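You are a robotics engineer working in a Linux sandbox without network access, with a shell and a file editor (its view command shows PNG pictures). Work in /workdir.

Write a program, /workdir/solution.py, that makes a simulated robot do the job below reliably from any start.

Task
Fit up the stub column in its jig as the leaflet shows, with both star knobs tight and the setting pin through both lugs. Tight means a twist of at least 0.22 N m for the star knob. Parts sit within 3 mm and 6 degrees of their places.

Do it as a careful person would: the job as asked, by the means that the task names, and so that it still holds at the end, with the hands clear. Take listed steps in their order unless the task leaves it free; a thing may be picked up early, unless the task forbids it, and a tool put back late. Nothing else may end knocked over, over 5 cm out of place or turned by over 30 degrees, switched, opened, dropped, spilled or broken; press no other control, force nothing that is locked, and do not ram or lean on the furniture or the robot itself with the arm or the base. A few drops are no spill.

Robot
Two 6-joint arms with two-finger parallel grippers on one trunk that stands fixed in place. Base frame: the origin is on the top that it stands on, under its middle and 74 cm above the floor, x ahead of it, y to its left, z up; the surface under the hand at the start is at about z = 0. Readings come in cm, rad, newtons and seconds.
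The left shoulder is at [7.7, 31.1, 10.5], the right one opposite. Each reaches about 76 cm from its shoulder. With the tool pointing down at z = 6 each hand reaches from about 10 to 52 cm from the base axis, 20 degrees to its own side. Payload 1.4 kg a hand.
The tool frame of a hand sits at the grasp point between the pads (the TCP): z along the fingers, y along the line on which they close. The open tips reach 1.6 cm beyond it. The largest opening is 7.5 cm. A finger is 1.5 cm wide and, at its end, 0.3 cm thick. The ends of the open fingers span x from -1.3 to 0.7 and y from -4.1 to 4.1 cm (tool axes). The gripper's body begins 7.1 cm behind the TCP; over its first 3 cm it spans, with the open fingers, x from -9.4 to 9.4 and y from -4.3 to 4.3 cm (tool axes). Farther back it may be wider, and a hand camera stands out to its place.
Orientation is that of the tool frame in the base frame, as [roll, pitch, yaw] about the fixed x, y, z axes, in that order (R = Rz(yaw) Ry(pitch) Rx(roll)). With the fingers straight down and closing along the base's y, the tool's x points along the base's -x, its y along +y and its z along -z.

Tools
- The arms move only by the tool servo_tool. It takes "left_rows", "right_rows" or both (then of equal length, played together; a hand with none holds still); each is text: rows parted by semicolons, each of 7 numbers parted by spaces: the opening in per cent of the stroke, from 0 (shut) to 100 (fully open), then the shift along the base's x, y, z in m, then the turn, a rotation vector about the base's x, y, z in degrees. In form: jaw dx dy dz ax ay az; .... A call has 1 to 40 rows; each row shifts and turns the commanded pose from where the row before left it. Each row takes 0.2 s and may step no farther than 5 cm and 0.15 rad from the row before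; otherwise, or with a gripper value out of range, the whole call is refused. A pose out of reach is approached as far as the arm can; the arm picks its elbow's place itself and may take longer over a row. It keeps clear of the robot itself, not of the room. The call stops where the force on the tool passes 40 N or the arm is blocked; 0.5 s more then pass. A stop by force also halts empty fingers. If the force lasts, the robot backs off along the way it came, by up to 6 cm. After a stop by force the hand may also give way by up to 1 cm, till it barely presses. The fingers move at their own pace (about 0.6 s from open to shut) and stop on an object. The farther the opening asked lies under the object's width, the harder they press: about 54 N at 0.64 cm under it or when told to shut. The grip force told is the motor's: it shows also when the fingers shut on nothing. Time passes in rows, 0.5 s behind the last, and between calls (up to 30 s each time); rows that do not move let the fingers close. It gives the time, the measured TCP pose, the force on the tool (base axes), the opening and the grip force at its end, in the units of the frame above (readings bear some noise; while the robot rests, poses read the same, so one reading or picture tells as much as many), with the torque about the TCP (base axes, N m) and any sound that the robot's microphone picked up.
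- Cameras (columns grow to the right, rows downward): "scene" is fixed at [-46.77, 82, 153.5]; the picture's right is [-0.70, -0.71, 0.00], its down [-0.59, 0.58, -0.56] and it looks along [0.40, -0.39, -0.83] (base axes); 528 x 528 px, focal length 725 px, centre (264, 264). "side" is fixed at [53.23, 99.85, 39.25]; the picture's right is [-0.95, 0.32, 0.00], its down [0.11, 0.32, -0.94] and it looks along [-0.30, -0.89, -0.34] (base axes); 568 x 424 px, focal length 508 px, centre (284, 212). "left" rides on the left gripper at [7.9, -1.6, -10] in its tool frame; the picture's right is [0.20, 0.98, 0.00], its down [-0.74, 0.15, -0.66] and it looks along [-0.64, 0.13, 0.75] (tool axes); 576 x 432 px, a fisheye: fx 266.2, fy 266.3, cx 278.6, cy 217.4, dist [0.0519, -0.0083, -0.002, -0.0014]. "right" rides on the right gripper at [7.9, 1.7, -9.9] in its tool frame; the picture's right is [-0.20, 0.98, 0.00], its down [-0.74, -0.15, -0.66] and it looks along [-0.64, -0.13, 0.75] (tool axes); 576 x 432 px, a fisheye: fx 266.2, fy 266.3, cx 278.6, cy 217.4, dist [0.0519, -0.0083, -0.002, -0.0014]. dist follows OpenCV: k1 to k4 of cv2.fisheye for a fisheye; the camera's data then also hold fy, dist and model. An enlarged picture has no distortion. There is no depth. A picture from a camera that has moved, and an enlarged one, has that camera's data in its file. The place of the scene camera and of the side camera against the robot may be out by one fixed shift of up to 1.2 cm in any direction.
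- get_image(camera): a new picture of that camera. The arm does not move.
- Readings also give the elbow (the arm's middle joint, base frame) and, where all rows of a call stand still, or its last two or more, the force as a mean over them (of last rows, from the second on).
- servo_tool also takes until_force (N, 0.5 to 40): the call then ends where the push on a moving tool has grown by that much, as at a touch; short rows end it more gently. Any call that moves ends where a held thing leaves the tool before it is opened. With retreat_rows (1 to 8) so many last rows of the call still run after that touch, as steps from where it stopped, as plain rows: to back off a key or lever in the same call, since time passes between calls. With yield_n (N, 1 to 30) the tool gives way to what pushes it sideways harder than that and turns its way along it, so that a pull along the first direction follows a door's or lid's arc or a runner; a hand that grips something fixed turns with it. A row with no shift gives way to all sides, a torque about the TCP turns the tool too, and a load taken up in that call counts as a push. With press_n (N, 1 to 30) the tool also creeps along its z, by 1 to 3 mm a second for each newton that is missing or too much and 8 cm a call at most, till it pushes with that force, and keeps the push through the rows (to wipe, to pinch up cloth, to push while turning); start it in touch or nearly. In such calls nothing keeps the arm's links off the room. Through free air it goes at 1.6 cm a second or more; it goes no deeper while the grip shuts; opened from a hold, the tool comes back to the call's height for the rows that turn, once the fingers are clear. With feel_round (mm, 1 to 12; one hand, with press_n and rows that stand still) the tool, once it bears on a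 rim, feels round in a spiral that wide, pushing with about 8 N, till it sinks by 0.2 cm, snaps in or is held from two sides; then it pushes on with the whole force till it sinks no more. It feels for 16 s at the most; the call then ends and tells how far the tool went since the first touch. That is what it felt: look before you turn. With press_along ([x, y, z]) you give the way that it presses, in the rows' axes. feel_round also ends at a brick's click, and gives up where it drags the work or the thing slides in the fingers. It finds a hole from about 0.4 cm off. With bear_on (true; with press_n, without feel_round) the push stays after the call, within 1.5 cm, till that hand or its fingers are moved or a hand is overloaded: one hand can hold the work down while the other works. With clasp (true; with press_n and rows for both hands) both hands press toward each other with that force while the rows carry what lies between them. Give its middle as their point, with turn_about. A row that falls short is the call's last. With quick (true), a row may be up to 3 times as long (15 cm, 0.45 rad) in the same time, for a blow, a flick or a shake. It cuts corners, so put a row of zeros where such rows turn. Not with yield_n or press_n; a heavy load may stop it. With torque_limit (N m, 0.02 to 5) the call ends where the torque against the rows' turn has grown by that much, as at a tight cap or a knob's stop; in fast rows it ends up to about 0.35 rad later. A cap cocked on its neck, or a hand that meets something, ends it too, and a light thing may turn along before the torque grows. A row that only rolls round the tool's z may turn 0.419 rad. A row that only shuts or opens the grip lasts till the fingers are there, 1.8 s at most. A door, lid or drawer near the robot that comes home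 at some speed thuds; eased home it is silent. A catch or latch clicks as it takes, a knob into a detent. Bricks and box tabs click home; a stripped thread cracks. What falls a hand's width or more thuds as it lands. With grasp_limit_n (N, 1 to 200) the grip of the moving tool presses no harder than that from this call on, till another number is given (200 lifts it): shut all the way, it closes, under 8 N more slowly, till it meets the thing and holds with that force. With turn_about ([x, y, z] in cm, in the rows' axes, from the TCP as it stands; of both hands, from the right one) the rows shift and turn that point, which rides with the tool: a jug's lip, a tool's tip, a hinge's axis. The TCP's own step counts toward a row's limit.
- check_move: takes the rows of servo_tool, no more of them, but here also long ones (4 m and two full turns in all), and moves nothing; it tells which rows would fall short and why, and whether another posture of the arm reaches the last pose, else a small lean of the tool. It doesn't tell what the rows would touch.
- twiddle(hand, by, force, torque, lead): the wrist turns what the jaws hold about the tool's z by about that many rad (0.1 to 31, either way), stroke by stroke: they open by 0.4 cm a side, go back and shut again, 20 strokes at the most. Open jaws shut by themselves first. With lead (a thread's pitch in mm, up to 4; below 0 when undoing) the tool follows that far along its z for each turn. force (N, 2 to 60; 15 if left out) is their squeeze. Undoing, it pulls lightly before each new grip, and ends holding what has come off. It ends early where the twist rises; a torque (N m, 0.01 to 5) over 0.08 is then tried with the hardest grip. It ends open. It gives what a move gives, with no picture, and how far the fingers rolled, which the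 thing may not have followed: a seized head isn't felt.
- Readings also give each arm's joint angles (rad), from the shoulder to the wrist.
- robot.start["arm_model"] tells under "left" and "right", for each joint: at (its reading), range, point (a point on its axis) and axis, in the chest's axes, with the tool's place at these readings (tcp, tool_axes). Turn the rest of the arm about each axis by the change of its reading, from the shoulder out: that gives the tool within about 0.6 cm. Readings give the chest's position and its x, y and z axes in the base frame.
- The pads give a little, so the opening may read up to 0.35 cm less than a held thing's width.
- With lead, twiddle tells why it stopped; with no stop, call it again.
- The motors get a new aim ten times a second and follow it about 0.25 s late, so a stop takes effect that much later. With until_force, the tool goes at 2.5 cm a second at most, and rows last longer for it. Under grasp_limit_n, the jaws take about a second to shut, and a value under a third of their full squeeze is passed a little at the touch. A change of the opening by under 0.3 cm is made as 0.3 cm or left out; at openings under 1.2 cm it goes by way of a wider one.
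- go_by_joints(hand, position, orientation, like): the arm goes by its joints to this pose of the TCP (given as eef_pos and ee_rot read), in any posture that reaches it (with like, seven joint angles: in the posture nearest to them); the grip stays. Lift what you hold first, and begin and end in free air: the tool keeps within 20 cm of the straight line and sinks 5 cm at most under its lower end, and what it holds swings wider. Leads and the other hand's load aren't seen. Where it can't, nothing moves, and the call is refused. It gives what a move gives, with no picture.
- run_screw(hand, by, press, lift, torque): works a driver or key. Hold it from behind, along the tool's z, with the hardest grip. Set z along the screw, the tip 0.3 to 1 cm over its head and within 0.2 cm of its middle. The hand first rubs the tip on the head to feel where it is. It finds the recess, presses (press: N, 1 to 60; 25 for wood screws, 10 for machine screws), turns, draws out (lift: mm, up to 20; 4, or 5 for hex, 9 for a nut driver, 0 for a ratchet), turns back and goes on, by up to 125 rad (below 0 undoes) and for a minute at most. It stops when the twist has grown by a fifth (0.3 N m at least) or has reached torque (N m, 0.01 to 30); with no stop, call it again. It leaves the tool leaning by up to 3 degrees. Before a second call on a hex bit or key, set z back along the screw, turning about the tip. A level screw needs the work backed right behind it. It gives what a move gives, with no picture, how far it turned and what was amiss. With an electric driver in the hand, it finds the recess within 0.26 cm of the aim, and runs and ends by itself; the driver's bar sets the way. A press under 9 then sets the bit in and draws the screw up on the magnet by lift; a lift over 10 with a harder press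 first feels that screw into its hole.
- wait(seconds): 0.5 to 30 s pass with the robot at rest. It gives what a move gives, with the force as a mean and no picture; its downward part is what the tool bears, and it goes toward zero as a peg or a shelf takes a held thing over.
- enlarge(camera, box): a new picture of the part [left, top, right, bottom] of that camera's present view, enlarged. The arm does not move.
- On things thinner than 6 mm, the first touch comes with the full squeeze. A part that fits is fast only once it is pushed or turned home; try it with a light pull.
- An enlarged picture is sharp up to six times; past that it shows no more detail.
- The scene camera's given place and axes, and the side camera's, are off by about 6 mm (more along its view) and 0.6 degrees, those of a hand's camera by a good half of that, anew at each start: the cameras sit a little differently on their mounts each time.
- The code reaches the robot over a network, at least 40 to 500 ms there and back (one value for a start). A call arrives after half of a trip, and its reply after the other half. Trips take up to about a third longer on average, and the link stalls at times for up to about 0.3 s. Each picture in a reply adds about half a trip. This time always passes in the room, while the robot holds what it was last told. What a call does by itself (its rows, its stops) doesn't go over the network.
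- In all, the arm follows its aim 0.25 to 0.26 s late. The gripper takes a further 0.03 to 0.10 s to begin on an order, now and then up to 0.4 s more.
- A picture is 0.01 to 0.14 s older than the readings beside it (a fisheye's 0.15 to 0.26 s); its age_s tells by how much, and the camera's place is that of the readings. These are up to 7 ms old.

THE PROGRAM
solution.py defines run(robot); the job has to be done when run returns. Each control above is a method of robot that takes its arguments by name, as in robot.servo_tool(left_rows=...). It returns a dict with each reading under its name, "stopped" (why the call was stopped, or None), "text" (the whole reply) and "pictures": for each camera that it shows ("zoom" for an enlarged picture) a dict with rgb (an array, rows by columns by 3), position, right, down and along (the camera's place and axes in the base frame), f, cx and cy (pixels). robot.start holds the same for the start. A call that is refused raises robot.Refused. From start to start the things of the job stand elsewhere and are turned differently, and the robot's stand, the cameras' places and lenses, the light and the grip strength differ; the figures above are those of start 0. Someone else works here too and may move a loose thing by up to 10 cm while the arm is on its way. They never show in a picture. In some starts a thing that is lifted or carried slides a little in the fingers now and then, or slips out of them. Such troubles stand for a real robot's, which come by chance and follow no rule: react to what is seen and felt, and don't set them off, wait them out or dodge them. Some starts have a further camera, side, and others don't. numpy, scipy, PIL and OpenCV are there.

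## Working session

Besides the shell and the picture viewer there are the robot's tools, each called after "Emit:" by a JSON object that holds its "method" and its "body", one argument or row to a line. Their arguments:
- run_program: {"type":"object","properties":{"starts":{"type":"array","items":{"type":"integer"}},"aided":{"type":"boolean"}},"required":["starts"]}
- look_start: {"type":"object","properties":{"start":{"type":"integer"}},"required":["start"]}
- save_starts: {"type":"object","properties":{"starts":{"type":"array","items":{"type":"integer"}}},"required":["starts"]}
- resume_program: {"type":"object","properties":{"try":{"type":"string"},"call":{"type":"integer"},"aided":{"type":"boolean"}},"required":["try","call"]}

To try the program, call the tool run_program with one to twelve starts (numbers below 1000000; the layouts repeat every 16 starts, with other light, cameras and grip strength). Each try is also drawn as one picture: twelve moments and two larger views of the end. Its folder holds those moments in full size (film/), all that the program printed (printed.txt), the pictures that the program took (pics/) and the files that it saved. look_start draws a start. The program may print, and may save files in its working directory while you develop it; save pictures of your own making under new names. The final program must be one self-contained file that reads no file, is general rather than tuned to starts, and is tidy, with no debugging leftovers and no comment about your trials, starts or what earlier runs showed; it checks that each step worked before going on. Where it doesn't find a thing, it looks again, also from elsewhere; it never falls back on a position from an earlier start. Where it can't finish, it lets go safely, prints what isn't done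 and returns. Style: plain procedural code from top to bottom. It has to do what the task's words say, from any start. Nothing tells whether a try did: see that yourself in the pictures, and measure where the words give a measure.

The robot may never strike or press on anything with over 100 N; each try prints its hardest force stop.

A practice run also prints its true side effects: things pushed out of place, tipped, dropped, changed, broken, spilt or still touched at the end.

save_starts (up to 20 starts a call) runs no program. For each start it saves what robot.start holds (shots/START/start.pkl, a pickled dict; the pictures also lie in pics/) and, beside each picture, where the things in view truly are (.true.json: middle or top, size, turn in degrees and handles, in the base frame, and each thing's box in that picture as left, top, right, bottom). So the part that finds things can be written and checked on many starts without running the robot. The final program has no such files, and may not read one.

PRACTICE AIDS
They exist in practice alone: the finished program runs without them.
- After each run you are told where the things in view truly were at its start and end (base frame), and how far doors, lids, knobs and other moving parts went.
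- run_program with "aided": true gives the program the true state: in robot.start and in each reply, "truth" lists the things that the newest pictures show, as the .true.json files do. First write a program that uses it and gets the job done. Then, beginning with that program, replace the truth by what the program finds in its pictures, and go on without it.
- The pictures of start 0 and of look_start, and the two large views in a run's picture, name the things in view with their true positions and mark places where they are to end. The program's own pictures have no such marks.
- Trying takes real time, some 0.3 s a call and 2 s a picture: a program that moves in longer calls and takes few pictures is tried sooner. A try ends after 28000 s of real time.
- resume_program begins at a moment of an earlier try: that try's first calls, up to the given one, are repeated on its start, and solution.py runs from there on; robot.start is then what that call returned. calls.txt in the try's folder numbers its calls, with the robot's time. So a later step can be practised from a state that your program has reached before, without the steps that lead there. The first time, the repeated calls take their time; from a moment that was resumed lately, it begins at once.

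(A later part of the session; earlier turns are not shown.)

```bash
cd /workdir/dev; cat track.py parts.py
```

```text
from kin import *

# ---------------------------------------------------------------- fitting edges of known shapes to pictures
# A scene maps names to nodes. A node stands at a pose in its parent's frame and may be moved by the fit;
# its doubt is a 6 x 6 root of the covariance of that pose.

ROUNDING = 0.012


def doubt(x=0.0, y=0.0, z=0.0, roll=0.0, pitch=0.0, yaw=0.0):
    return np.diag([x, y, z, *np.radians([roll, pitch, yaw])])


def node(parent, at, mesh=None, root=None, traced=True):
    return {'parent': parent, 'at': at, 'mesh': mesh, 'root': root, 'traced': traced, 'u': np.zeros(6)}


def lineage(scene, name):
    return [] if name is None else [name] + lineage(scene, scene[name]['parent'])


def local(n):
    return n['at'] if n['root'] is None else n['at'] @ from_twist(n['root'] @ n['u'])


def placed(scene, name):
    return np.eye(4) if name is None else placed(scene, scene[name]['parent']) @ local(scene[name])


def gradients(picture, blur):
    """Colour gradients of the picture, in units of what counts as a clear edge."""
    store = picture.setdefault('gradients', {})
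    if blur not in store:
        image = cv2.GaussianBlur(16 * np.sqrt(picture['rgb'].astype(np.float32) + 6), (0, 0), blur)
        gx, gy = cv2.Sobel(image, -1, 1, 0), cv2.Sobel(image, -1, 0, 1)
        grain = np.median(np.linalg.norm(gx[::5, ::5], axis=2))
        clear = max(3.5 * grain, 36 / (blur + 0.5))
        store[blur] = gx / clear, gy / clear
    return store[blur]


def in_picture(picture, pixels, border=3):
    height, width = picture['rgb'].shape[:2]
    inside = ((pixels > border) & (pixels < (width - border, height - border))).all(-1)
    if 'dist' in picture:
        inside &= np.linalg.norm(pixels - (picture['cx'], picture['cy']), axis=-1) < 1.03 * picture['f']
    return inside


def edge_points(picture, mesh, M, spacing):
    """Points along the mesh's edges that face the camera, with their ways, in the mesh's frame, and their edges' numbers."""
    edges, beside = mesh['edges'], mesh['beside']
    facing = np.einsum('ijk,ik->ij', beside, inverse(M)[:3, 3] - edges.mean(1)) > 0
    sharp = np.einsum('ij,ij->i', beside[:, 0], beside[:, 1]) < 0.8
    edges = edges[np.where(sharp, facing.any(1), facing[:, 0] != facing[:, 1])]
    ends = unit(apply(M, edges))
    length = picture['f'] * np.linalg.norm(ends[:, 1] - ends[:, 0], axis=1) / spacing
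    marks = np.arange(0.5, length.sum())
    which = np.searchsorted(np.cumsum(length), marks)
    part = (np.cumsum(length)[which] - marks) / length[which]
    way = edges[which, 1] - edges[which, 0]
    points = edges[which, 0] + way * part[:, None]
    seen = apply(M, points)
    keep = (seen[:, 2] > 1) & in_picture(picture, project(picture, seen))
    return points[keep], unit(way[keep]), which[keep]


def outline(scene, picture, camera, spacing):
    """The edge points that the camera should see: owner, place in the owner's frame, pixel and normal."""
    to_camera = inverse(placed(scene, camera))
    frames = {name: to_camera @ placed(scene, name) for name, n in scene.items() if n['mesh'] is not None}
    owner, edge, own, points, ways = [], [], [], [], []
    for name, M in frames.items():
        if scene[name]['traced']:
            P, way, which = edge_points(picture, scene[name]['mesh'], M, spacing)
            owner += [name] * len(P)
            edge += list(which)
            own.append(P)
            points.append(apply(M, P))
            ways.append(way @ M[:3, :3].T)
    owner, own, points, ways = np.array(owner, str), np.vstack(own), np.vstack(points), np.vstack(ways)
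    keep = np.ones(len(points), bool)
    for name, M in frames.items():
        back = inverse(M)
        keep[keep] = ~hidden(apply(back, points[keep]), scene[name]['mesh'], back[:3, 3])
    pixels = project(picture, points[keep])
    along = unit(project(picture, points[keep] + 0.01 * ways[keep]) - pixels)
    return {'owner': owner[keep], 'edge': np.array(edge)[keep], 'own': own[keep], 'points': points[keep], 'pixels': pixels,
            'normals': np.c_[-along[:, 1], along[:, 0]]}


def edges_near(picture, pixels, normals, radius):
    """Offsets along each normal, and strengths, of the best few edges that run the right way."""
    gx, gy = gradients(picture, 0.8 if radius < 8 else 1.4)
    steps = np.arange(-radius - 1, radius + 2)
    along = np.c_[normals[:, 1], -normals[:, 0]]
    across_sum = along_sum = 0
    for aside in (-1.5, 0, 1.5):
        at = (pixels[:, None] + normals[:, None] * steps[:, None] + along[:, None] * aside - 0.5).astype(np.float32)
        x, y = (cv2.remap(g, at[..., 0], at[..., 1], cv2.INTER_LINEAR) for g in (gx, gy))
        across_sum = across_sum + x * normals[:, :1, None] + y * normals[:, 1:, None]
        along_sum = along_sum + x * along[:, :1, None] + y * along[:, 1:, None]
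    g = np.linalg.norm(across_sum, axis=2) / 3
    clean = g - np.linalg.norm(along_sum, axis=2) / 2
    before, here, after = g[:, :-2], g[:, 1:-1], g[:, 2:]
    strength = np.where((here >= after) & (here > before) & (clean[:, 1:-1] > 0.25), clean[:, 1:-1], 0)
    offsets = steps[1:-1] + 0.5 * (before - after) / np.minimum(before - 2 * here + after, -1e-6)
    best = np.argsort(-strength, axis=1)[:, :4]
    strength = np.take_along_axis(strength, best, 1)
    return np.take_along_axis(offsets, best, 1).clip(-99, 99), strength / np.sqrt(1 + strength ** 2)


def fit(scene, views, radii, spacing=5):
    """Moves the doubtful nodes onto the edges in the views, each a picture and its camera's node."""
    free = [name for name, n in scene.items() if n['root'] is not None]
    for radius in radii:
        found = []
        for picture, camera in views:
            seen = outline(scene, picture, camera, spacing)
            if len(seen['own']):
                found.append((picture, camera, seen, *edges_near(picture, seen['pixels'], seen['normals'], radius)))
        for width in radius * np.array([0.6, 0.45, 0.33, 0.25]):
            H = np.eye(6 * len(free))
            b = -np.concatenate([scene[name]['u'] for name in free])
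            poses = {name: placed(scene, name) for name in scene}
            support = {}
            for picture, camera, seen, offsets, strengths in found:
                to_camera = inverse(poses[camera])
                for name in np.unique(seen['owner']):
                    rows = seen['owner'] == name
                    P, normals = apply(to_camera @ poses[name], seen['own'][rows]), seen['normals'][rows]
                    pixels = project(picture, P)
                    slope = np.stack([((project(picture, P + step) - pixels) * normals).sum(1) for step in 1e-3 * np.eye(3)], 1) * 1e3
                    misses = offsets[rows] - ((pixels - seen['pixels'][rows]) * normals).sum(1)[:, None]
                    likely = strengths[rows] * np.exp(-0.5 * (misses / width) ** 2)
                    pick = np.arange(len(P)), likely.argmax(1)
                    weight = likely[pick] / (likely[pick] + 0.25) / max(width, 1.0) ** 2
                    carriers, eyes = lineage(scene, name), lineage(scene, camera)
                    J = np.zeros((len(P), len(b)))
                    for k, other in enumerate(free):
                        sign = (other in carriers) - (other in eyes)
                        if sign:
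                            M = to_camera @ poses[other]
                            pull = slope @ M[:3, :3]
                            J[:, 6 * k:6 * k + 6] = sign * np.c_[pull, np.cross(apply(inverse(M), P), pull)] @ scene[other]['root']
                    # The points of one edge share an error, as edges are a little rounded.
                    terms = np.c_[J, misses[pick]]
                    starts = np.flatnonzero(np.diff(seen['edge'][rows], prepend=-1))
                    sums = np.add.reduceat(terms * weight[:, None], starts)
                    blunt = (ROUNDING * np.linalg.norm(slope, axis=1, keepdims=True)) ** 2
                    shared = np.add.reduceat(weight, starts) + 1 / blunt[starts, 0]
                    products = terms.T @ (terms * weight[:, None]) - sums.T @ (sums / shared[:, None])
                    H += products[:-1, :-1]
                    b += products[:-1, -1]
                    matched = (strengths[rows] * np.exp(-0.5 * misses ** 2 / (1 + blunt))).max(1).sum()
                    support[name] = support.get(name, 0) + np.array([matched, len(P)])
            for name, step in zip(free, np.linalg.solve(H, b).reshape(-1, 6)):
                scene[name]['u'] = scene[name]['u'] + step
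    covariance = np.linalg.inv(H)
    for k, name in enumerate(free):
        root = scene[name]['root']
        scene[name]['covariance'] = root @ covariance[6 * k:6 * k + 6, 6 * k:6 * k + 6] @ root.T
    for name, n in scene.items():
        n['matched'], n['expected'] = support.get(name, (0.0, 0.0))


def edge_maps(picture, blur):
    """For each of eight directions, how near each pixel is to an edge across that direction, from 0 to 255."""
    if 'maps' not in picture:
        gx, gy = gradients(picture, 0.8)
        xx, xy, yy = (gx * gx).sum(2), (gx * gy).sum(2), (gy * gy).sum(2)
        picture['maps'] = []
        for angle in np.arange(8) * np.pi / 8:
            c, s = np.float32(np.cos(angle)), np.float32(np.sin(angle))
            across = np.maximum(c * c * xx + 2 * c * s * xy + s * s * yy, 0)
            strength = np.maximum(np.sqrt(across) - 1.5 * np.sqrt(np.maximum(xx + yy - across, 0)) - 0.2, 0)
            picture['maps'].append((255 * strength / (1 + strength)).astype(np.uint8))
    reach = np.ones((2 * int(blur / 2) + 1,) * 2, np.uint8)
    maps = np.array([cv2.GaussianBlur(cv2.dilate(m, reach), (0, 0), blur) for m in picture['maps']])
    maps[:, [0, -1]] = maps[:, :, [0, -1]] = 0
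    return maps


def search(scene, name, picture, camera, blurs=(6, 4, 2.5, 1.5, 1), count=1500):
    """Tries many poses of one node within its doubt and moves it to the one that meets most edges."""
    n = scene[name]
    seen = outline(scene, picture, camera, 4)
    is_eye = name in lineage(scene, camera)
    rows = np.flatnonzero([(name in lineage(scene, owner)) != is_eye for owner in seen['owner']])
    if len(rows) < 8:
        return
    rows = rows[np.linspace(0, len(rows) - 1, min(len(rows), 260)).astype(int)]
    bins = np.round(np.arctan2(seen['normals'][rows, 1], seen['normals'][rows, 0]) / (np.pi / 8)).astype(int) % 8
    to_camera = inverse(placed(scene, camera))
    rest = to_camera @ placed(scene, n['parent']) @ n['at']
    now = to_camera @ placed(scene, name)
    own = apply(inverse(rest if is_eye else now), seen['points'][rows])
    height, width = picture['rgb'].shape[:2]
    rng = np.random.default_rng(0)
    used = np.abs(n['root']).sum(0) > 0
    tries = np.vstack([n['u'], rng.normal(size=(2 * count, 6)) * used])
    for blur in blurs:
        maps = edge_maps(picture, blur)
        for _ in range(2):
            twists = tries @ n['root'].T
            R = Rotation.from_rotvec(twists[:, 3:]).as_matrix()
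            if is_eye:
                P = apply(now, (own - twists[:, None, :3]) @ R)
            else:
                P = apply(rest, own @ R.transpose(0, 2, 1) + twists[:, None, :3])
            pixels = project(picture, P).astype(int)
            score = maps[bins, pixels[..., 1].clip(0, height - 1), pixels[..., 0].clip(0, width - 1)].mean(1) / 255
            order = np.argsort(0.002 * (tries ** 2).sum(1) - score)
            best = tries[order[:max(count // 25, 12)]]
            first, second, third = (best[rng.integers(len(best), size=count)] for _ in range(3))
            tries = np.vstack([best, first + rng.uniform(0.1, 0.7, (count, 1)) * (second - third)])
    n['u'] = best[0]
from track import *

# ---------------------------------------------------------------- the shapes of things
# Each thing's frame lies on the face that it rests on. Blocks are what the arms keep clear of.

BOTH = (-1, 1)
UPRIGHT = turn('x', 90)
BOARD = turn('y', -32)


def jig_mesh():
    solids = [prism(oblong(0, 0, 19, 30, 0.4), 0, 2, [circle(a * 7.8, y, 0.8, 14) for a in BOTH for y in range(-10, 11, 5)])]
    for a in BOTH:
        solids += [lathe(a * 4.8, -a * 4.8, [(0.65, 2), (0.65, 2.9), (0.3, 3.72)], 14),
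                   lathe(a * 4.5, a * 9, [(0.5, 2), (0.5, 4.62)], 14),
                   prism(oblong(a * 4.5, a * 12.1, 3.55, 1.8), 2, 2.58)]
        for b in BOTH:
            solids += [prism(oblong(a * 4.5 + b * 1.565, a * 12.1, 0.4, 1.55), 2.58, 3.2),
                       prism(circle(a * 8.1, b * 13.6, 0.5, 14), 2, 2.03)]
    return joined(solids)


def holder_mesh():
    slots = [oblong(-4.25, 7.5 - 5 * k, 2.1, 0.7) for k in range(4)] + [oblong(4.25, 7.5 - 5 * k, 2.5, 0.7) for k in range(2)]
    solids = [prism(oblong(0, 0, 15.5, 20), 0, 2, slots)]
    for a in BOTH:
        solids.append(prism(oblong(4.25 + a * 2.3, -5.5, 0.8, 4), 2, 2.8))
        solids += [prism(oblong(4.25 + a * 2.3, -5.5 + b * 1.06, 0.8, 0.58), 2.8, 3.2) for b in BOTH]
    return joined(solids)


def rest_mesh():
    return joined([prism(oblong(0, 0, 15, 23.5), 0, 0.8)] + [prism(oblong(a * 3.05, 0, 1, 22.5), 0.8, 2) for a in BOTH])


def sole_mesh():
    holes = [oblong(0, 0, 5.1, 5.1)] + [circle(a * 4.8, b * 4.8, 0.705, 16) for a in BOTH for b in BOTH]
    holes += [oblong(a * 4.5, 0, 2, 0.66) for a in BOTH] + [oblong(0, a * 4.5, 0.66, 2) for a in BOTH]
    return prism(oblong(0, 0, 13, 13, 0.2), 0, 0.6, holes)


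def head_mesh():
    holes = [oblong(a * 2.35, 0, 0.4, 2.1) for a in BOTH] + [oblong(0, a * 1.6, 2.4, 0.66) for a in BOTH]
    return prism(oblong(0, 0, 9.4, 5.6, 0.2), 0, 0.6, holes)


def post_mesh():
    tube = prism(oblong(0, 0, 5, 5, 0.2), 0, 10, [oblong(0, 0, 4.4, 4.4, 0.1)])
    return joined([tube] + [prism(oblong(a * 2.35, 0, 0.3, 2), 10, 10.6) for a in BOTH])


def knob_mesh():
    angle = np.arange(36) * np.pi / 18
    radius = 1.8 + 0.2 * np.cos(6 * angle)
    star = np.c_[radius * np.cos(angle), radius * np.sin(angle)]
    return joined([prism(star, 0.87, 2.4, [circle(0, 0, 0.55)]), lathe(0, 0, [(1.15, 0), (1.15, 0.87)], 24)])


def tabbed(profile, tab, holes=()):
    """An upright plate whose profile begins and ends on its foot, with a tab below."""
    half = [(tab / 2 - 0.05, -0.56), (tab / 2, -0.42), (tab / 2, 0)]
    under = [(-x, z) for x, z in half[::-1]] + half
    return moved(prism(under + profile, -0.29, 0.29, holes), UPRIGHT)


MESH = {
    'jig': jig_mesh(), 'holder': holder_mesh(), 'rest': rest_mesh(),
    'leaflet': moved(prism(oblong(0, 0, 0.3, 42), 0, 30), inverse(BOARD)),
    'sole': sole_mesh(), 'head': head_mesh(), 'post': post_mesh(), 'knob': knob_mesh(),
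    'strap': prism(oblong(0, 0, 7, 2.4, 0.2), 0, 1, [circle(0, 0, 0.58)]),
    'gusset': tabbed([(1.8, 0), (1.8, 1.15), (-0.3, 6), (-1.9, 6), (-1.9, 0.6), (-1.3, 0)], 1.9),
    'lug': tabbed([(2.2, 0), (2.2, 4.1), (1.9, 4.4), (-1.9, 4.4), (-2.2, 4.1), (-2.2, 0)], 2.3, [circle(0, 2.6, 0.7)]),
    'pin': moved(lathe(0, 0, [(0.35, -4.5), (0.627, -3.6), (0.627, 3.6), (0.35, 4.5)], 24), turn('y', 90))}


def block(x, y, length, width, low, high, frame=np.eye(4)):
    return frame @ shift(x, y, (low + high) / 2), np.array([length, width, high - low]) / 2


BLOCKS = {
    'jig': [block(0, 0, 19, 30, 0, 2)] + [b for a in BOTH for b in (
        block(a * 4.8, -a * 4.8, 1.2, 1.2, 2, 3.7), block(a * 4.5, a * 9, 1, 1, 2, 4.6), block(a * 4.5, a * 12.1, 3.6, 1.8, 2, 3.2))],
    'holder': [block(0, 0, 15.5, 20, 0, 2)] + [b for a in BOTH for b in (
        block(4.25 + a * 2.3, -5.5, 0.8, 4, 2, 2.8), block(4.25 + a * 2.3, -5.5, 0.8, 2.7, 2.8, 3.2))],
    'rest': [block(0, 0, 15, 23.5, 0, 0.8)] + [block(a * 3.05, 0, 1, 22.5, 0.8, 2) for a in BOTH],
    'leaflet': [block(5, 0, 11, 43, 0, 31, inverse(BOARD)), block(10, 0, 20, 43, 0, 1)],
    'sole': [block(0, 0, 13, 13, 0, 0.6)], 'head': [block(0, 0, 9.4, 5.6, 0, 0.6)],
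    'post': [block(0, 0, 5, 5, 0, 10), block(0, 0, 5, 2, 10, 10.6)],
    'knob': [block(0, 0, 3.8, 3.8, 0, 2.4)], 'strap': [block(0, 0, 7, 2.4, 0, 1)],
    'gusset': [block(-0.05, 0, 3.7, 0.6, -0.6, 2.5), block(-0.35, 0, 3.1, 0.6, 2.5, 4.2), block(-0.7, 0, 2.4, 0.6, 4.2, 6)],
    'lug': [block(0, 0, 4.4, 0.6, -0.6, 4.4)], 'pin': [block(0, 0, 9, 1.2, -0.6, 0.6)]}

# A finger's sections in the tool frame: z, front, back, and its inner and outer side beyond the opening.
FINGER = [(-6.3, 0.55, -7.9, 0.4, 2.7), (-3.3, 0.42, -5.18, 0.216, 1.646), (-1.09, 0.37, -3.2, 0.085, 0.76),
          (0.2, 0.36, -2.03, 0.005, 0.538), (1.6, 0.37, -0.756, 0.0, 0.285)]
PALM = prism(oblong(-4.3, 0, 10.6, 9.8), -16, -6.3)


def fingers_mesh(opening, spare=0.0):
    fingers = []
    for side in BOTH:
        rings = []
        for z, front, back, inner, outer in FINGER:
            ring = [(back - spare, inner - spare), (front + spare, inner - spare),
                    (front + spare, outer + spare), (back - spare, inner + 0.25 + spare)]
            rings.append([(x, side * (opening / 2 + y), z + spare) for x, y in ring[::side]])
        fingers.append(loft(rings))
    return joined(fingers)
```

```bash
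cd /workdir/dev; cat arm.py see.py
```

```text
from parts import *

# ---------------------------------------------------------------- keeping clear
# The cell is a dict: the robot, its newest readings, the things (a scene) and each hand's calibration and load.

STROKE = 7.5
STAND = [block(0, 0, 11, 11, 0, 9), block(-3, 0, 9, 9, 9, 30), block(-8, 0, 14, 16, 30, 80)] + [
    b for side in BOTH for b in (block(6, 30 * side, 11, 11, 0, 15), block(5.5, 30 * side, 8.5, 21, 0, 1))]
ARM_BALLS = {1: [(0, 0, z, 4.3) for z in (10, 16, 21)],
             2: [(0, 0, 0, 5.2), (5, 0, 5, 4.6), (11, 0, 6, 4), (17, 0, 6, 4), (24.5, 0, 6, 4.6)],
             3: [(0, 0, -7.4, 4.6), (4, 0, -7.4, 3.6), (-4, 0, -7.4, 3.6)]}


class Trouble(Exception):
    """A step did not work."""


def other(hand):
    return 'right' if hand == 'left' else 'left'


def kind_of(name):
    return name.split()[0]


def hand_balls(hand, opening):
    """Balls, as x, y, z and radius in the tool frame, that wrap the gripper and its camera."""
    z = np.r_[np.arange(1.6, -2, -0.45), -2.6, -3.4, -4.4, -5.4]
    front, back, inner, outer = (np.interp(z, *np.array(FINGER).T[[0, k]]) for k in range(1, 5))
    front = np.maximum(front, 0.5)
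    balls = [np.c_[x, side * (opening / 2 + y), z, 0 * z] for side in BOTH
             for x, y in ((front, inner), (front, outer), (back, inner), (back, inner + 0.3), ((front + back) / 2, outer * 0.8))]
    balls.append([(x, y, -7.4, 1.1) for x in np.linspace(-8.5, 0, 6) for y in np.linspace(-4, 4, 6)])
    balls.append([(0, side * (opening / 2 + 1.7), -6.8, 1.1) for side in BOTH])
    balls.append([(-4.4, 0, z, 3.6) for z in (-11, -14, -17)])
    balls.append([(x, -SIDE[hand] * (0.2 * x), z, r) for x, z, r in ((1, -11, 1.8), (3.5, -11, 1.5), (5.8, -11, 1.6), (8.3, -10.5, 2.1))])
    return np.vstack(balls)


def thing_balls(kind, M):
    points = []
    for frame, half in BLOCKS[kind]:
        grid = np.meshgrid(*(np.linspace(-h, h, int(np.ceil(h / 0.8)) + 1) for h in half))
        grid = np.stack(grid, -1).reshape(-1, 3)
        points.append(apply(M @ frame, grid[(np.abs(grid) > half - 1e-6).sum(1) > 1]))
    points = np.vstack(points)
    return np.c_[points, np.zeros(len(points))]


def carried(frames, balls):
    balls = np.asarray(balls, float)
    centres = balls[:, :3] @ frames[:, :3, :3].transpose(0, 2, 1) + frames[:, None, :3, 3]
    return np.concatenate([centres, np.tile(balls[:, 3:], (len(frames), 1, 1))], 2)


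def joints_read(cell, hand):
    a, side = cell['now'][hand + '_joint angles'], SIDE[hand]
    return np.array([-a[0] * side, a[1], a[3], a[4], (a[5] - np.pi / 2) * side, a[6] * side])


def joints_now(cell, hand):
    return joints_read(cell, hand) + cell[hand]['offsets']


def tool_now(cell, hand):
    """Where the tool truly is: the readings, with the joints' offsets and what the last look added."""
    arm, q, drift = cell[hand], joints_read(cell, hand), cell[hand]['drift']
    tool = tool_read(cell['now'], hand) @ inverse(links(DRAWN[hand], q)[-1]) @ links(arm, q + arm['offsets'])[-1]
    return pose(tool[:3, 3] + drift[:3, 3], drift[:3, :3] @ tool[:3, :3])


def obstacles(cell, hand=None, without=()):
    """The blocks round an arm, the other arm's among them if a hand is named."""
    things = cell['things']
    blocks = STAND + cell['unseen']
    for name in things:
        if name not in without and things[name]['parent'] not in SIDE and name not in SIDE:
            M = placed(things, name)
            blocks = blocks + [(M @ frame, half) for frame, half in BLOCKS[kind_of(name)]]
    if hand:
        frames = links(cell[other(hand)], joints_now(cell, other(hand)))
        blocks = blocks + [block(0, 0, 10, 10, 0, 31, frames[1]), block(11, 0, 36, 10, -4, 11, frames[2]),
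                           block(0, 0, 15, 10, -12, 4, frames[3]), block(0, 0, 21, 13, -20, 2, frames[6])]
    return np.array([inverse(frame) for frame, _ in blocks]), np.array([half for _, half in blocks])


def gaps_to(back, half, points):
    """How far points are outside a block, given by the inverse of its frame and its half sizes."""
    outside = np.abs(apply(back, points)) - half
    return np.linalg.norm(np.maximum(outside, 0), axis=-1) + np.minimum(outside.max(-1), 0)


def clearance(cell, hand, q, balls, blocks):
    """The least gap, for each row of joint angles, between the arm and the table, the blocks and itself."""
    frames = links(cell[hand], np.atleast_2d(q))
    limbs = np.concatenate([carried(frames[k], b) for k, b in ARM_BALLS.items()], 1)
    gripper = carried(frames[-1], balls)
    own = gripper[:, (balls[:, 3] > 0) & (balls[:, 3] < 3)][:, :, None] - limbs[:, None, :8] * (1, 1, 1, -1)
    least = (np.linalg.norm(own[..., :3], axis=3) - own[..., 3]).min((1, 2), initial=9) + 2
    everything = np.concatenate([limbs[:, 3:], gripper], 1)
    centres, radii = everything[..., :3], everything[..., 3]
    least = np.minimum(least, (centres[..., 2] - radii).min(1))
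    for back, half in zip(*blocks):
        if half.max() > 7 or gaps_to(back, half, frames[-1][:, :3, 3]).min() < 25:
            least = np.minimum(least, (gaps_to(back, half, centres) - radii).min(1))
    return least


def leeway(arm, q):
    """How far the nearest joint, or its reading, is from its limit."""
    if q is None:
        return -1.0
    both = np.array([q, q - arm['offsets']])
    return np.minimum(both - LOWEST, HIGHEST - both).min()


def load_balls(cell, hand):
    balls = [hand_balls(hand, cell['now'][hand + '_grip_width'])]
    for name, thing in cell['things'].items():
        if thing['parent'] == hand:
            balls.append(thing_balls(kind_of(name), thing['at']))
    return np.vstack(balls)


def between(a, b, step=0.04):
    return np.linspace(a, b, int(np.abs(b - a).max() / step) + 2)


def route(cell, hand, goal):
    """Joint angles to pass through, so that the arm and its load stay clear on the way to the goal.
    Random paths grow from both ends till two can be joined; the berth is lessened where none can."""
    start, balls, blocks = joints_now(cell, hand), load_balls(cell, hand), obstacles(cell, hand)
    ends, rng = np.array([start, goal]), np.random.default_rng(len(cell['failures']))
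    places, gaps = links(cell[hand], ends)[-1][:, :3, 3], clearance(cell, hand, ends, balls, blocks)

    def free(a, b):
        for step in (0.2, 0.03):
            q = between(a, b, step)
            away = np.linalg.norm(links(cell[hand], q)[-1][:, None, :3, 3] - places, axis=2)
            if (clearance(cell, hand, q, balls, blocks) < np.minimum(berth, (gaps - 0.15 + 0.06 * berth * away).min(1))).any():
                return False
        return True

    def length(path):
        return np.linalg.norm(np.diff(path, axis=0), axis=1).sum()

    for berth in (2.5, 1.6, 1.0):
        if free(start, goal):
            return [start, goal]
        trees, found = ([[start]], [[goal]]), []
        for count in range(500):
            side = count % 2
            path = trees[side][int(len(trees[side]) * rng.random() ** 2)]
            step = rng.normal(size=6) * (0.3, 0.25, 0.3, 0.3, 0.3, 0.4) + rng.random() * np.array([0, -0.6, 0, 0.1, 0, 0])
            q = np.clip(path[-1] + rng.uniform(0.1, 0.7 + count / 500) * step, LOWEST + 0.15, HIGHEST - 0.15)
            if q[2] > 0.4 and free(path[-1], q):
                trees[side].append(path + [q])
                joins = sorted((path + [q] + rest[::-1] for rest in trees[1 - side]), key=length)
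                found += [join[::1 - 2 * side] for join in joins[:3] if free(q, join[len(path) + 1])]
            if len(found) > 5 or found and count > 150:
                break
        if found:
            path = min(found, key=length)
            for k in range(len(path) - 2, 0, -1):
                if free(path[k - 1], path[k + 1]):
                    del path[k]
            return path
    raise Trouble(f'the {hand} arm has no clear way')


# ---------------------------------------------------------------- moving

def step_between(a, b):
    """The shift, and the turn about the TCP, from one pose to another, in the base's axes."""
    return np.r_[b[:3, 3] - a[:3, 3], Rotation.from_matrix(b[:3, :3] @ a[:3, :3].T).as_rotvec()]


def servo(cell, hand, steps, **options):
    jaw = 100 * cell[hand]['jaw'] / STROKE
    rows = [' '.join(f'{v:.5f}' for v in (jaw, *step[:3] / 100, *np.degrees(step[3:]))) for step in np.array(steps, float)]
    for first in range(0, len(rows), 40):
        cell['now'] = cell['robot'].servo_tool(**{hand + '_rows': ';'.join(rows[first:first + 40])}, **options)
        if cell['now']['stopped']:
            break
    cell['things'][hand]['at'] = tool_now(cell, hand)
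    return cell['now']['stopped']


def eased(count):
    """From 0 to 1 in so many gentle steps, and one more to come to rest."""
    t = np.r_[np.linspace(0, 1, count + 1), 1]
    return t * t * (3 - 2 * t)


def travel(cell, hand, goal):
    """Goes through free air to these joint angles."""
    if leeway(cell[hand], goal) < -0.01:
        raise Trouble(f'the {hand} arm falls short')
    cell[hand]['drift'] = np.eye(4)
    stops = np.array(route(cell, hand, goal)) - cell[hand]['offsets']
    for stop in stops[1:]:
        start = joints_read(cell, hand)
        tools = links(DRAWN[hand], np.linspace(start, stop, 21))[-1]
        pace = np.abs([step_between(a, b) for a, b in zip(tools, tools[1:])])
        count = int(30 * max(np.linalg.norm(pace[:, :3], axis=1).max() / 3.5, np.linalg.norm(pace[:, 3:], axis=1).max() / 0.13)) + 3
        tools = links(DRAWN[hand], start + eased(count)[:, None] * (stop - start))[-1]
        if servo(cell, hand, [step_between(a, b) for a, b in zip(tools, tools[1:])]):
            raise Trouble(f'the {hand} arm was stopped on its way')


def step_to(cell, hand, tool):
    """The step of the readings that takes the true tool to this pose."""
    step = step_between(tool_now(cell, hand), tool)
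    read, true = jacobian(DRAWN[hand], joints_read(cell, hand)), jacobian(cell[hand], joints_now(cell, hand))
    weights = np.array([1, 1, 1, 20, 20, 20])
    A = true * weights[:, None]
    return step + (read - true) @ np.linalg.solve(A.T @ A + 0.5 * np.eye(6), A.T @ (step * weights))


def glide(cell, hand, tool, speed=1.0, **options):
    """Goes straight to a pose close by, by so many cm a row."""
    step = step_to(cell, hand, tool)
    count = int(1.5 * max(np.linalg.norm(step[:3]) / speed, np.linalg.norm(step[3:]) / 0.06)) + 1
    return servo(cell, hand, np.diff(eased(count))[:, None] * step, **options)


def sweep(cell, hand, tools, **options):
    """Moves the tool as from each of these poses to the next."""
    drift = cell[hand]['drift']
    q = [joints_for(cell[hand], pose(M[:3, 3] - drift[:3, 3], drift[:3, :3].T @ M[:3, :3])) for M in tools]
    if any(angles is None for angles in q):
        raise Trouble(f'the {hand} arm falls short')
    tools = links(DRAWN[hand], np.array(q) - cell[hand]['offsets'])[-1]
    return servo(cell, hand, [step_between(a, b) for a, b in zip(tools, tools[1:])] + [np.zeros(6)], **options)


def rise(cell, hand, height, rows=3):
    return servo(cell, hand, np.outer(np.diff(eased(rows)), (0, 0, height, 0, 0, 0)))


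def miss(cell, hand, tool, point=(0, 0, 0)):
    """How far, in cm and degrees, a point of the tool is from where this pose would put it."""
    step = step_between(tool_now(cell, hand) @ shift(*point), tool @ shift(*point))
    return np.linalg.norm(step[:3]), np.degrees(np.linalg.norm(step[3:]))


def settle(cell, hand, tool, within=0.1, point=(0, 0, 0), tries=6):
    """Nudges the tool until it rests at the pose in spite of the joints' friction."""
    for _ in range(tries):
        far, turned = miss(cell, hand, tool, point)
        if far < within and turned < 0.2 + 6 * within:
            return True
        if servo(cell, hand, np.outer([0.5, 0.4, 0, 0], step_to(cell, hand, tool))):
            return False
    return False


def open_to(cell, hand, opening, **options):
    cell[hand]['jaw'] = float(np.clip(opening, 0, STROKE))
    servo(cell, hand, np.zeros((3, 6)), **options)
    return cell['now'][hand + '_grip_width']
from arm import *

# ---------------------------------------------------------------- looking

def new_cell(robot):
    cell = {'robot': robot, 'now': robot.start, 'things': {}, 'views': [], 'done': {}, 'failures': [],
            'unseen': [block(55, 0, 90, 200, 0, 11), block(70, 0, 40, 200, 0, 30)]}
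    for hand in SIDE:
        lens = robot.start['pictures'][hand]
        cell[hand] = {'foot': DRAWN[hand]['foot'], 'pads': DRAWN[hand]['pads'] + (-0.2, 0, 0.22), 'offsets': np.zeros(6),
                      'first joints': joints_read(cell, hand), 'drift': np.eye(4), 'jaw': STROKE, 'lens': lens,
                      'mount': inverse(tool_read(robot.start, hand)) @ camera_pose(lens),
                      'mount doubt': doubt(0.4, 0.4, 0.6, 0.3, 0.3, 0.3)}
        cell['things'][hand] = node(None, tool_now(cell, hand))
    return cell


def wide_picture(cell, hand):
    return cell['robot'].get_image(camera=hand)['pictures'][hand]


def close_picture(cell, hand, points):
    """An enlarged picture round points that are given in the camera's frame."""
    lens = cell[hand]['lens']
    size = np.array(lens['rgb'].shape[1::-1])
    pixels = project(lens, points)
    low = np.clip(pixels.min(0) - 8, (60, 0), size - (120, 60))
    high = np.clip(pixels.max(0) + 8, low + 50, size - (60, 0))
    return cell['robot'].enlarge(camera=hand, box=[int(v) for v in (*low, *high)])['pictures']['zoom']


def share(n):
    """The part of a node's edges that the last fit found."""
    return n['matched'] / max(n['expected'], 10)


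def calibrate_mount(cell, hand):
    """Finds the camera's true place on the gripper from the fingers' outline."""
    arm, opening = cell[hand], cell['now'][hand + '_grip_width']
    tips = [(0, side * (opening / 2 + 1.2), z) for side in BOTH for z in (2, -2)]
    picture = close_picture(cell, hand, apply(inverse(arm['mount']), tips))
    scene = {'camera': node(None, arm['mount'], root=arm['mount doubt']), 'fingers': node(None, np.eye(4), fingers_mesh(opening))}
    search(scene, 'camera', picture, 'camera')
    fit(scene, [(picture, 'camera')], (8, 5, 3, 2))
    note('mount', hand, share(scene['fingers']), apply(inverse(placed(scene, 'camera')), (0, 0, 0)))
    if share(scene['fingers']) > 0.3:
        arm['mount'] = placed(scene, 'camera')
        arm['mount doubt'] = np.linalg.cholesky(scene['camera']['covariance'] + doubt(0.02, 0.02, 0.04, 0.02, 0.02, 0.02) ** 2)


def viewpoint(cell, hand, target, distance, roll=None, sides=None):
    """The cost and the joint angles of a pose from which the hand's camera sees a point from about that far,
    from above or from one of these sides."""
    rng, now = np.random.default_rng(len(cell['views'])), joints_now(cell, hand)
    choices = []
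    for _ in range(1200):
        slant = abs(rng.normal(0, 30)) if sides is None else rng.uniform(0, 70)
        far, aside = distance * rng.uniform(0.8, 1.25), rng.uniform((-32, -18), (-6, 18))
        eye = pose(target) @ turn('zxz', (rng.uniform(0, 360), 180 - slant, rng.uniform(0, 360))) @ shift(z=-far)
        q = joints_for(cell[hand], eye @ turn('xy', aside) @ inverse(cell[hand]['mount']))
        if leeway(cell[hand], q) > 0.12 and q[2] > 0.5:
            cost = slant / 25 if sides is None else 4 * np.arccos((-sides @ eye[:3, 2]).max())
            cost += 4 * abs(np.log(far / distance)) + (0.25 * np.abs(q - now).sum() if roll is None else abs(q[5] - roll))
            choices.append((cost, q))
    balls, blocks = load_balls(cell, hand), obstacles(cell)
    for cost, q in sorted(choices, key=lambda choice: choice[0]):
        if clearance(cell, hand, q, balls, blocks)[0] > 3:
            return cost, q
    return np.inf, None


def view(cell, target, distance, hands=SIDE, roll=None, sides=None):
    """Has the handier arm look at a point and keeps the picture; tells which hand that is, if any could."""
    _, q, hand = min(((*viewpoint(cell, hand, target, distance, roll, sides), hand) for hand in hands), key=lambda choice: choice[0])
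    if q is None:
        return None
    park(cell, other(hand))
    travel(cell, hand, q)
    cell['views'].append({'hand': hand, 'joints': joints_read(cell, hand), 'opening': cell['now'][hand + '_grip_width'],
                          'picture': wide_picture(cell, hand)})
    return hand


def tool_of(cell, seen):
    return links(cell[seen['hand']], seen['joints'] + cell[seen['hand']]['offsets'])[-1]


def park(cell, hand):
    goal = np.array([SIDE[hand] * 0.5, -0.35, 1.75, 1.2, 0, 0])
    if np.abs(joints_now(cell, hand) - goal).max() > 0.2:
        travel(cell, hand, goal)
```

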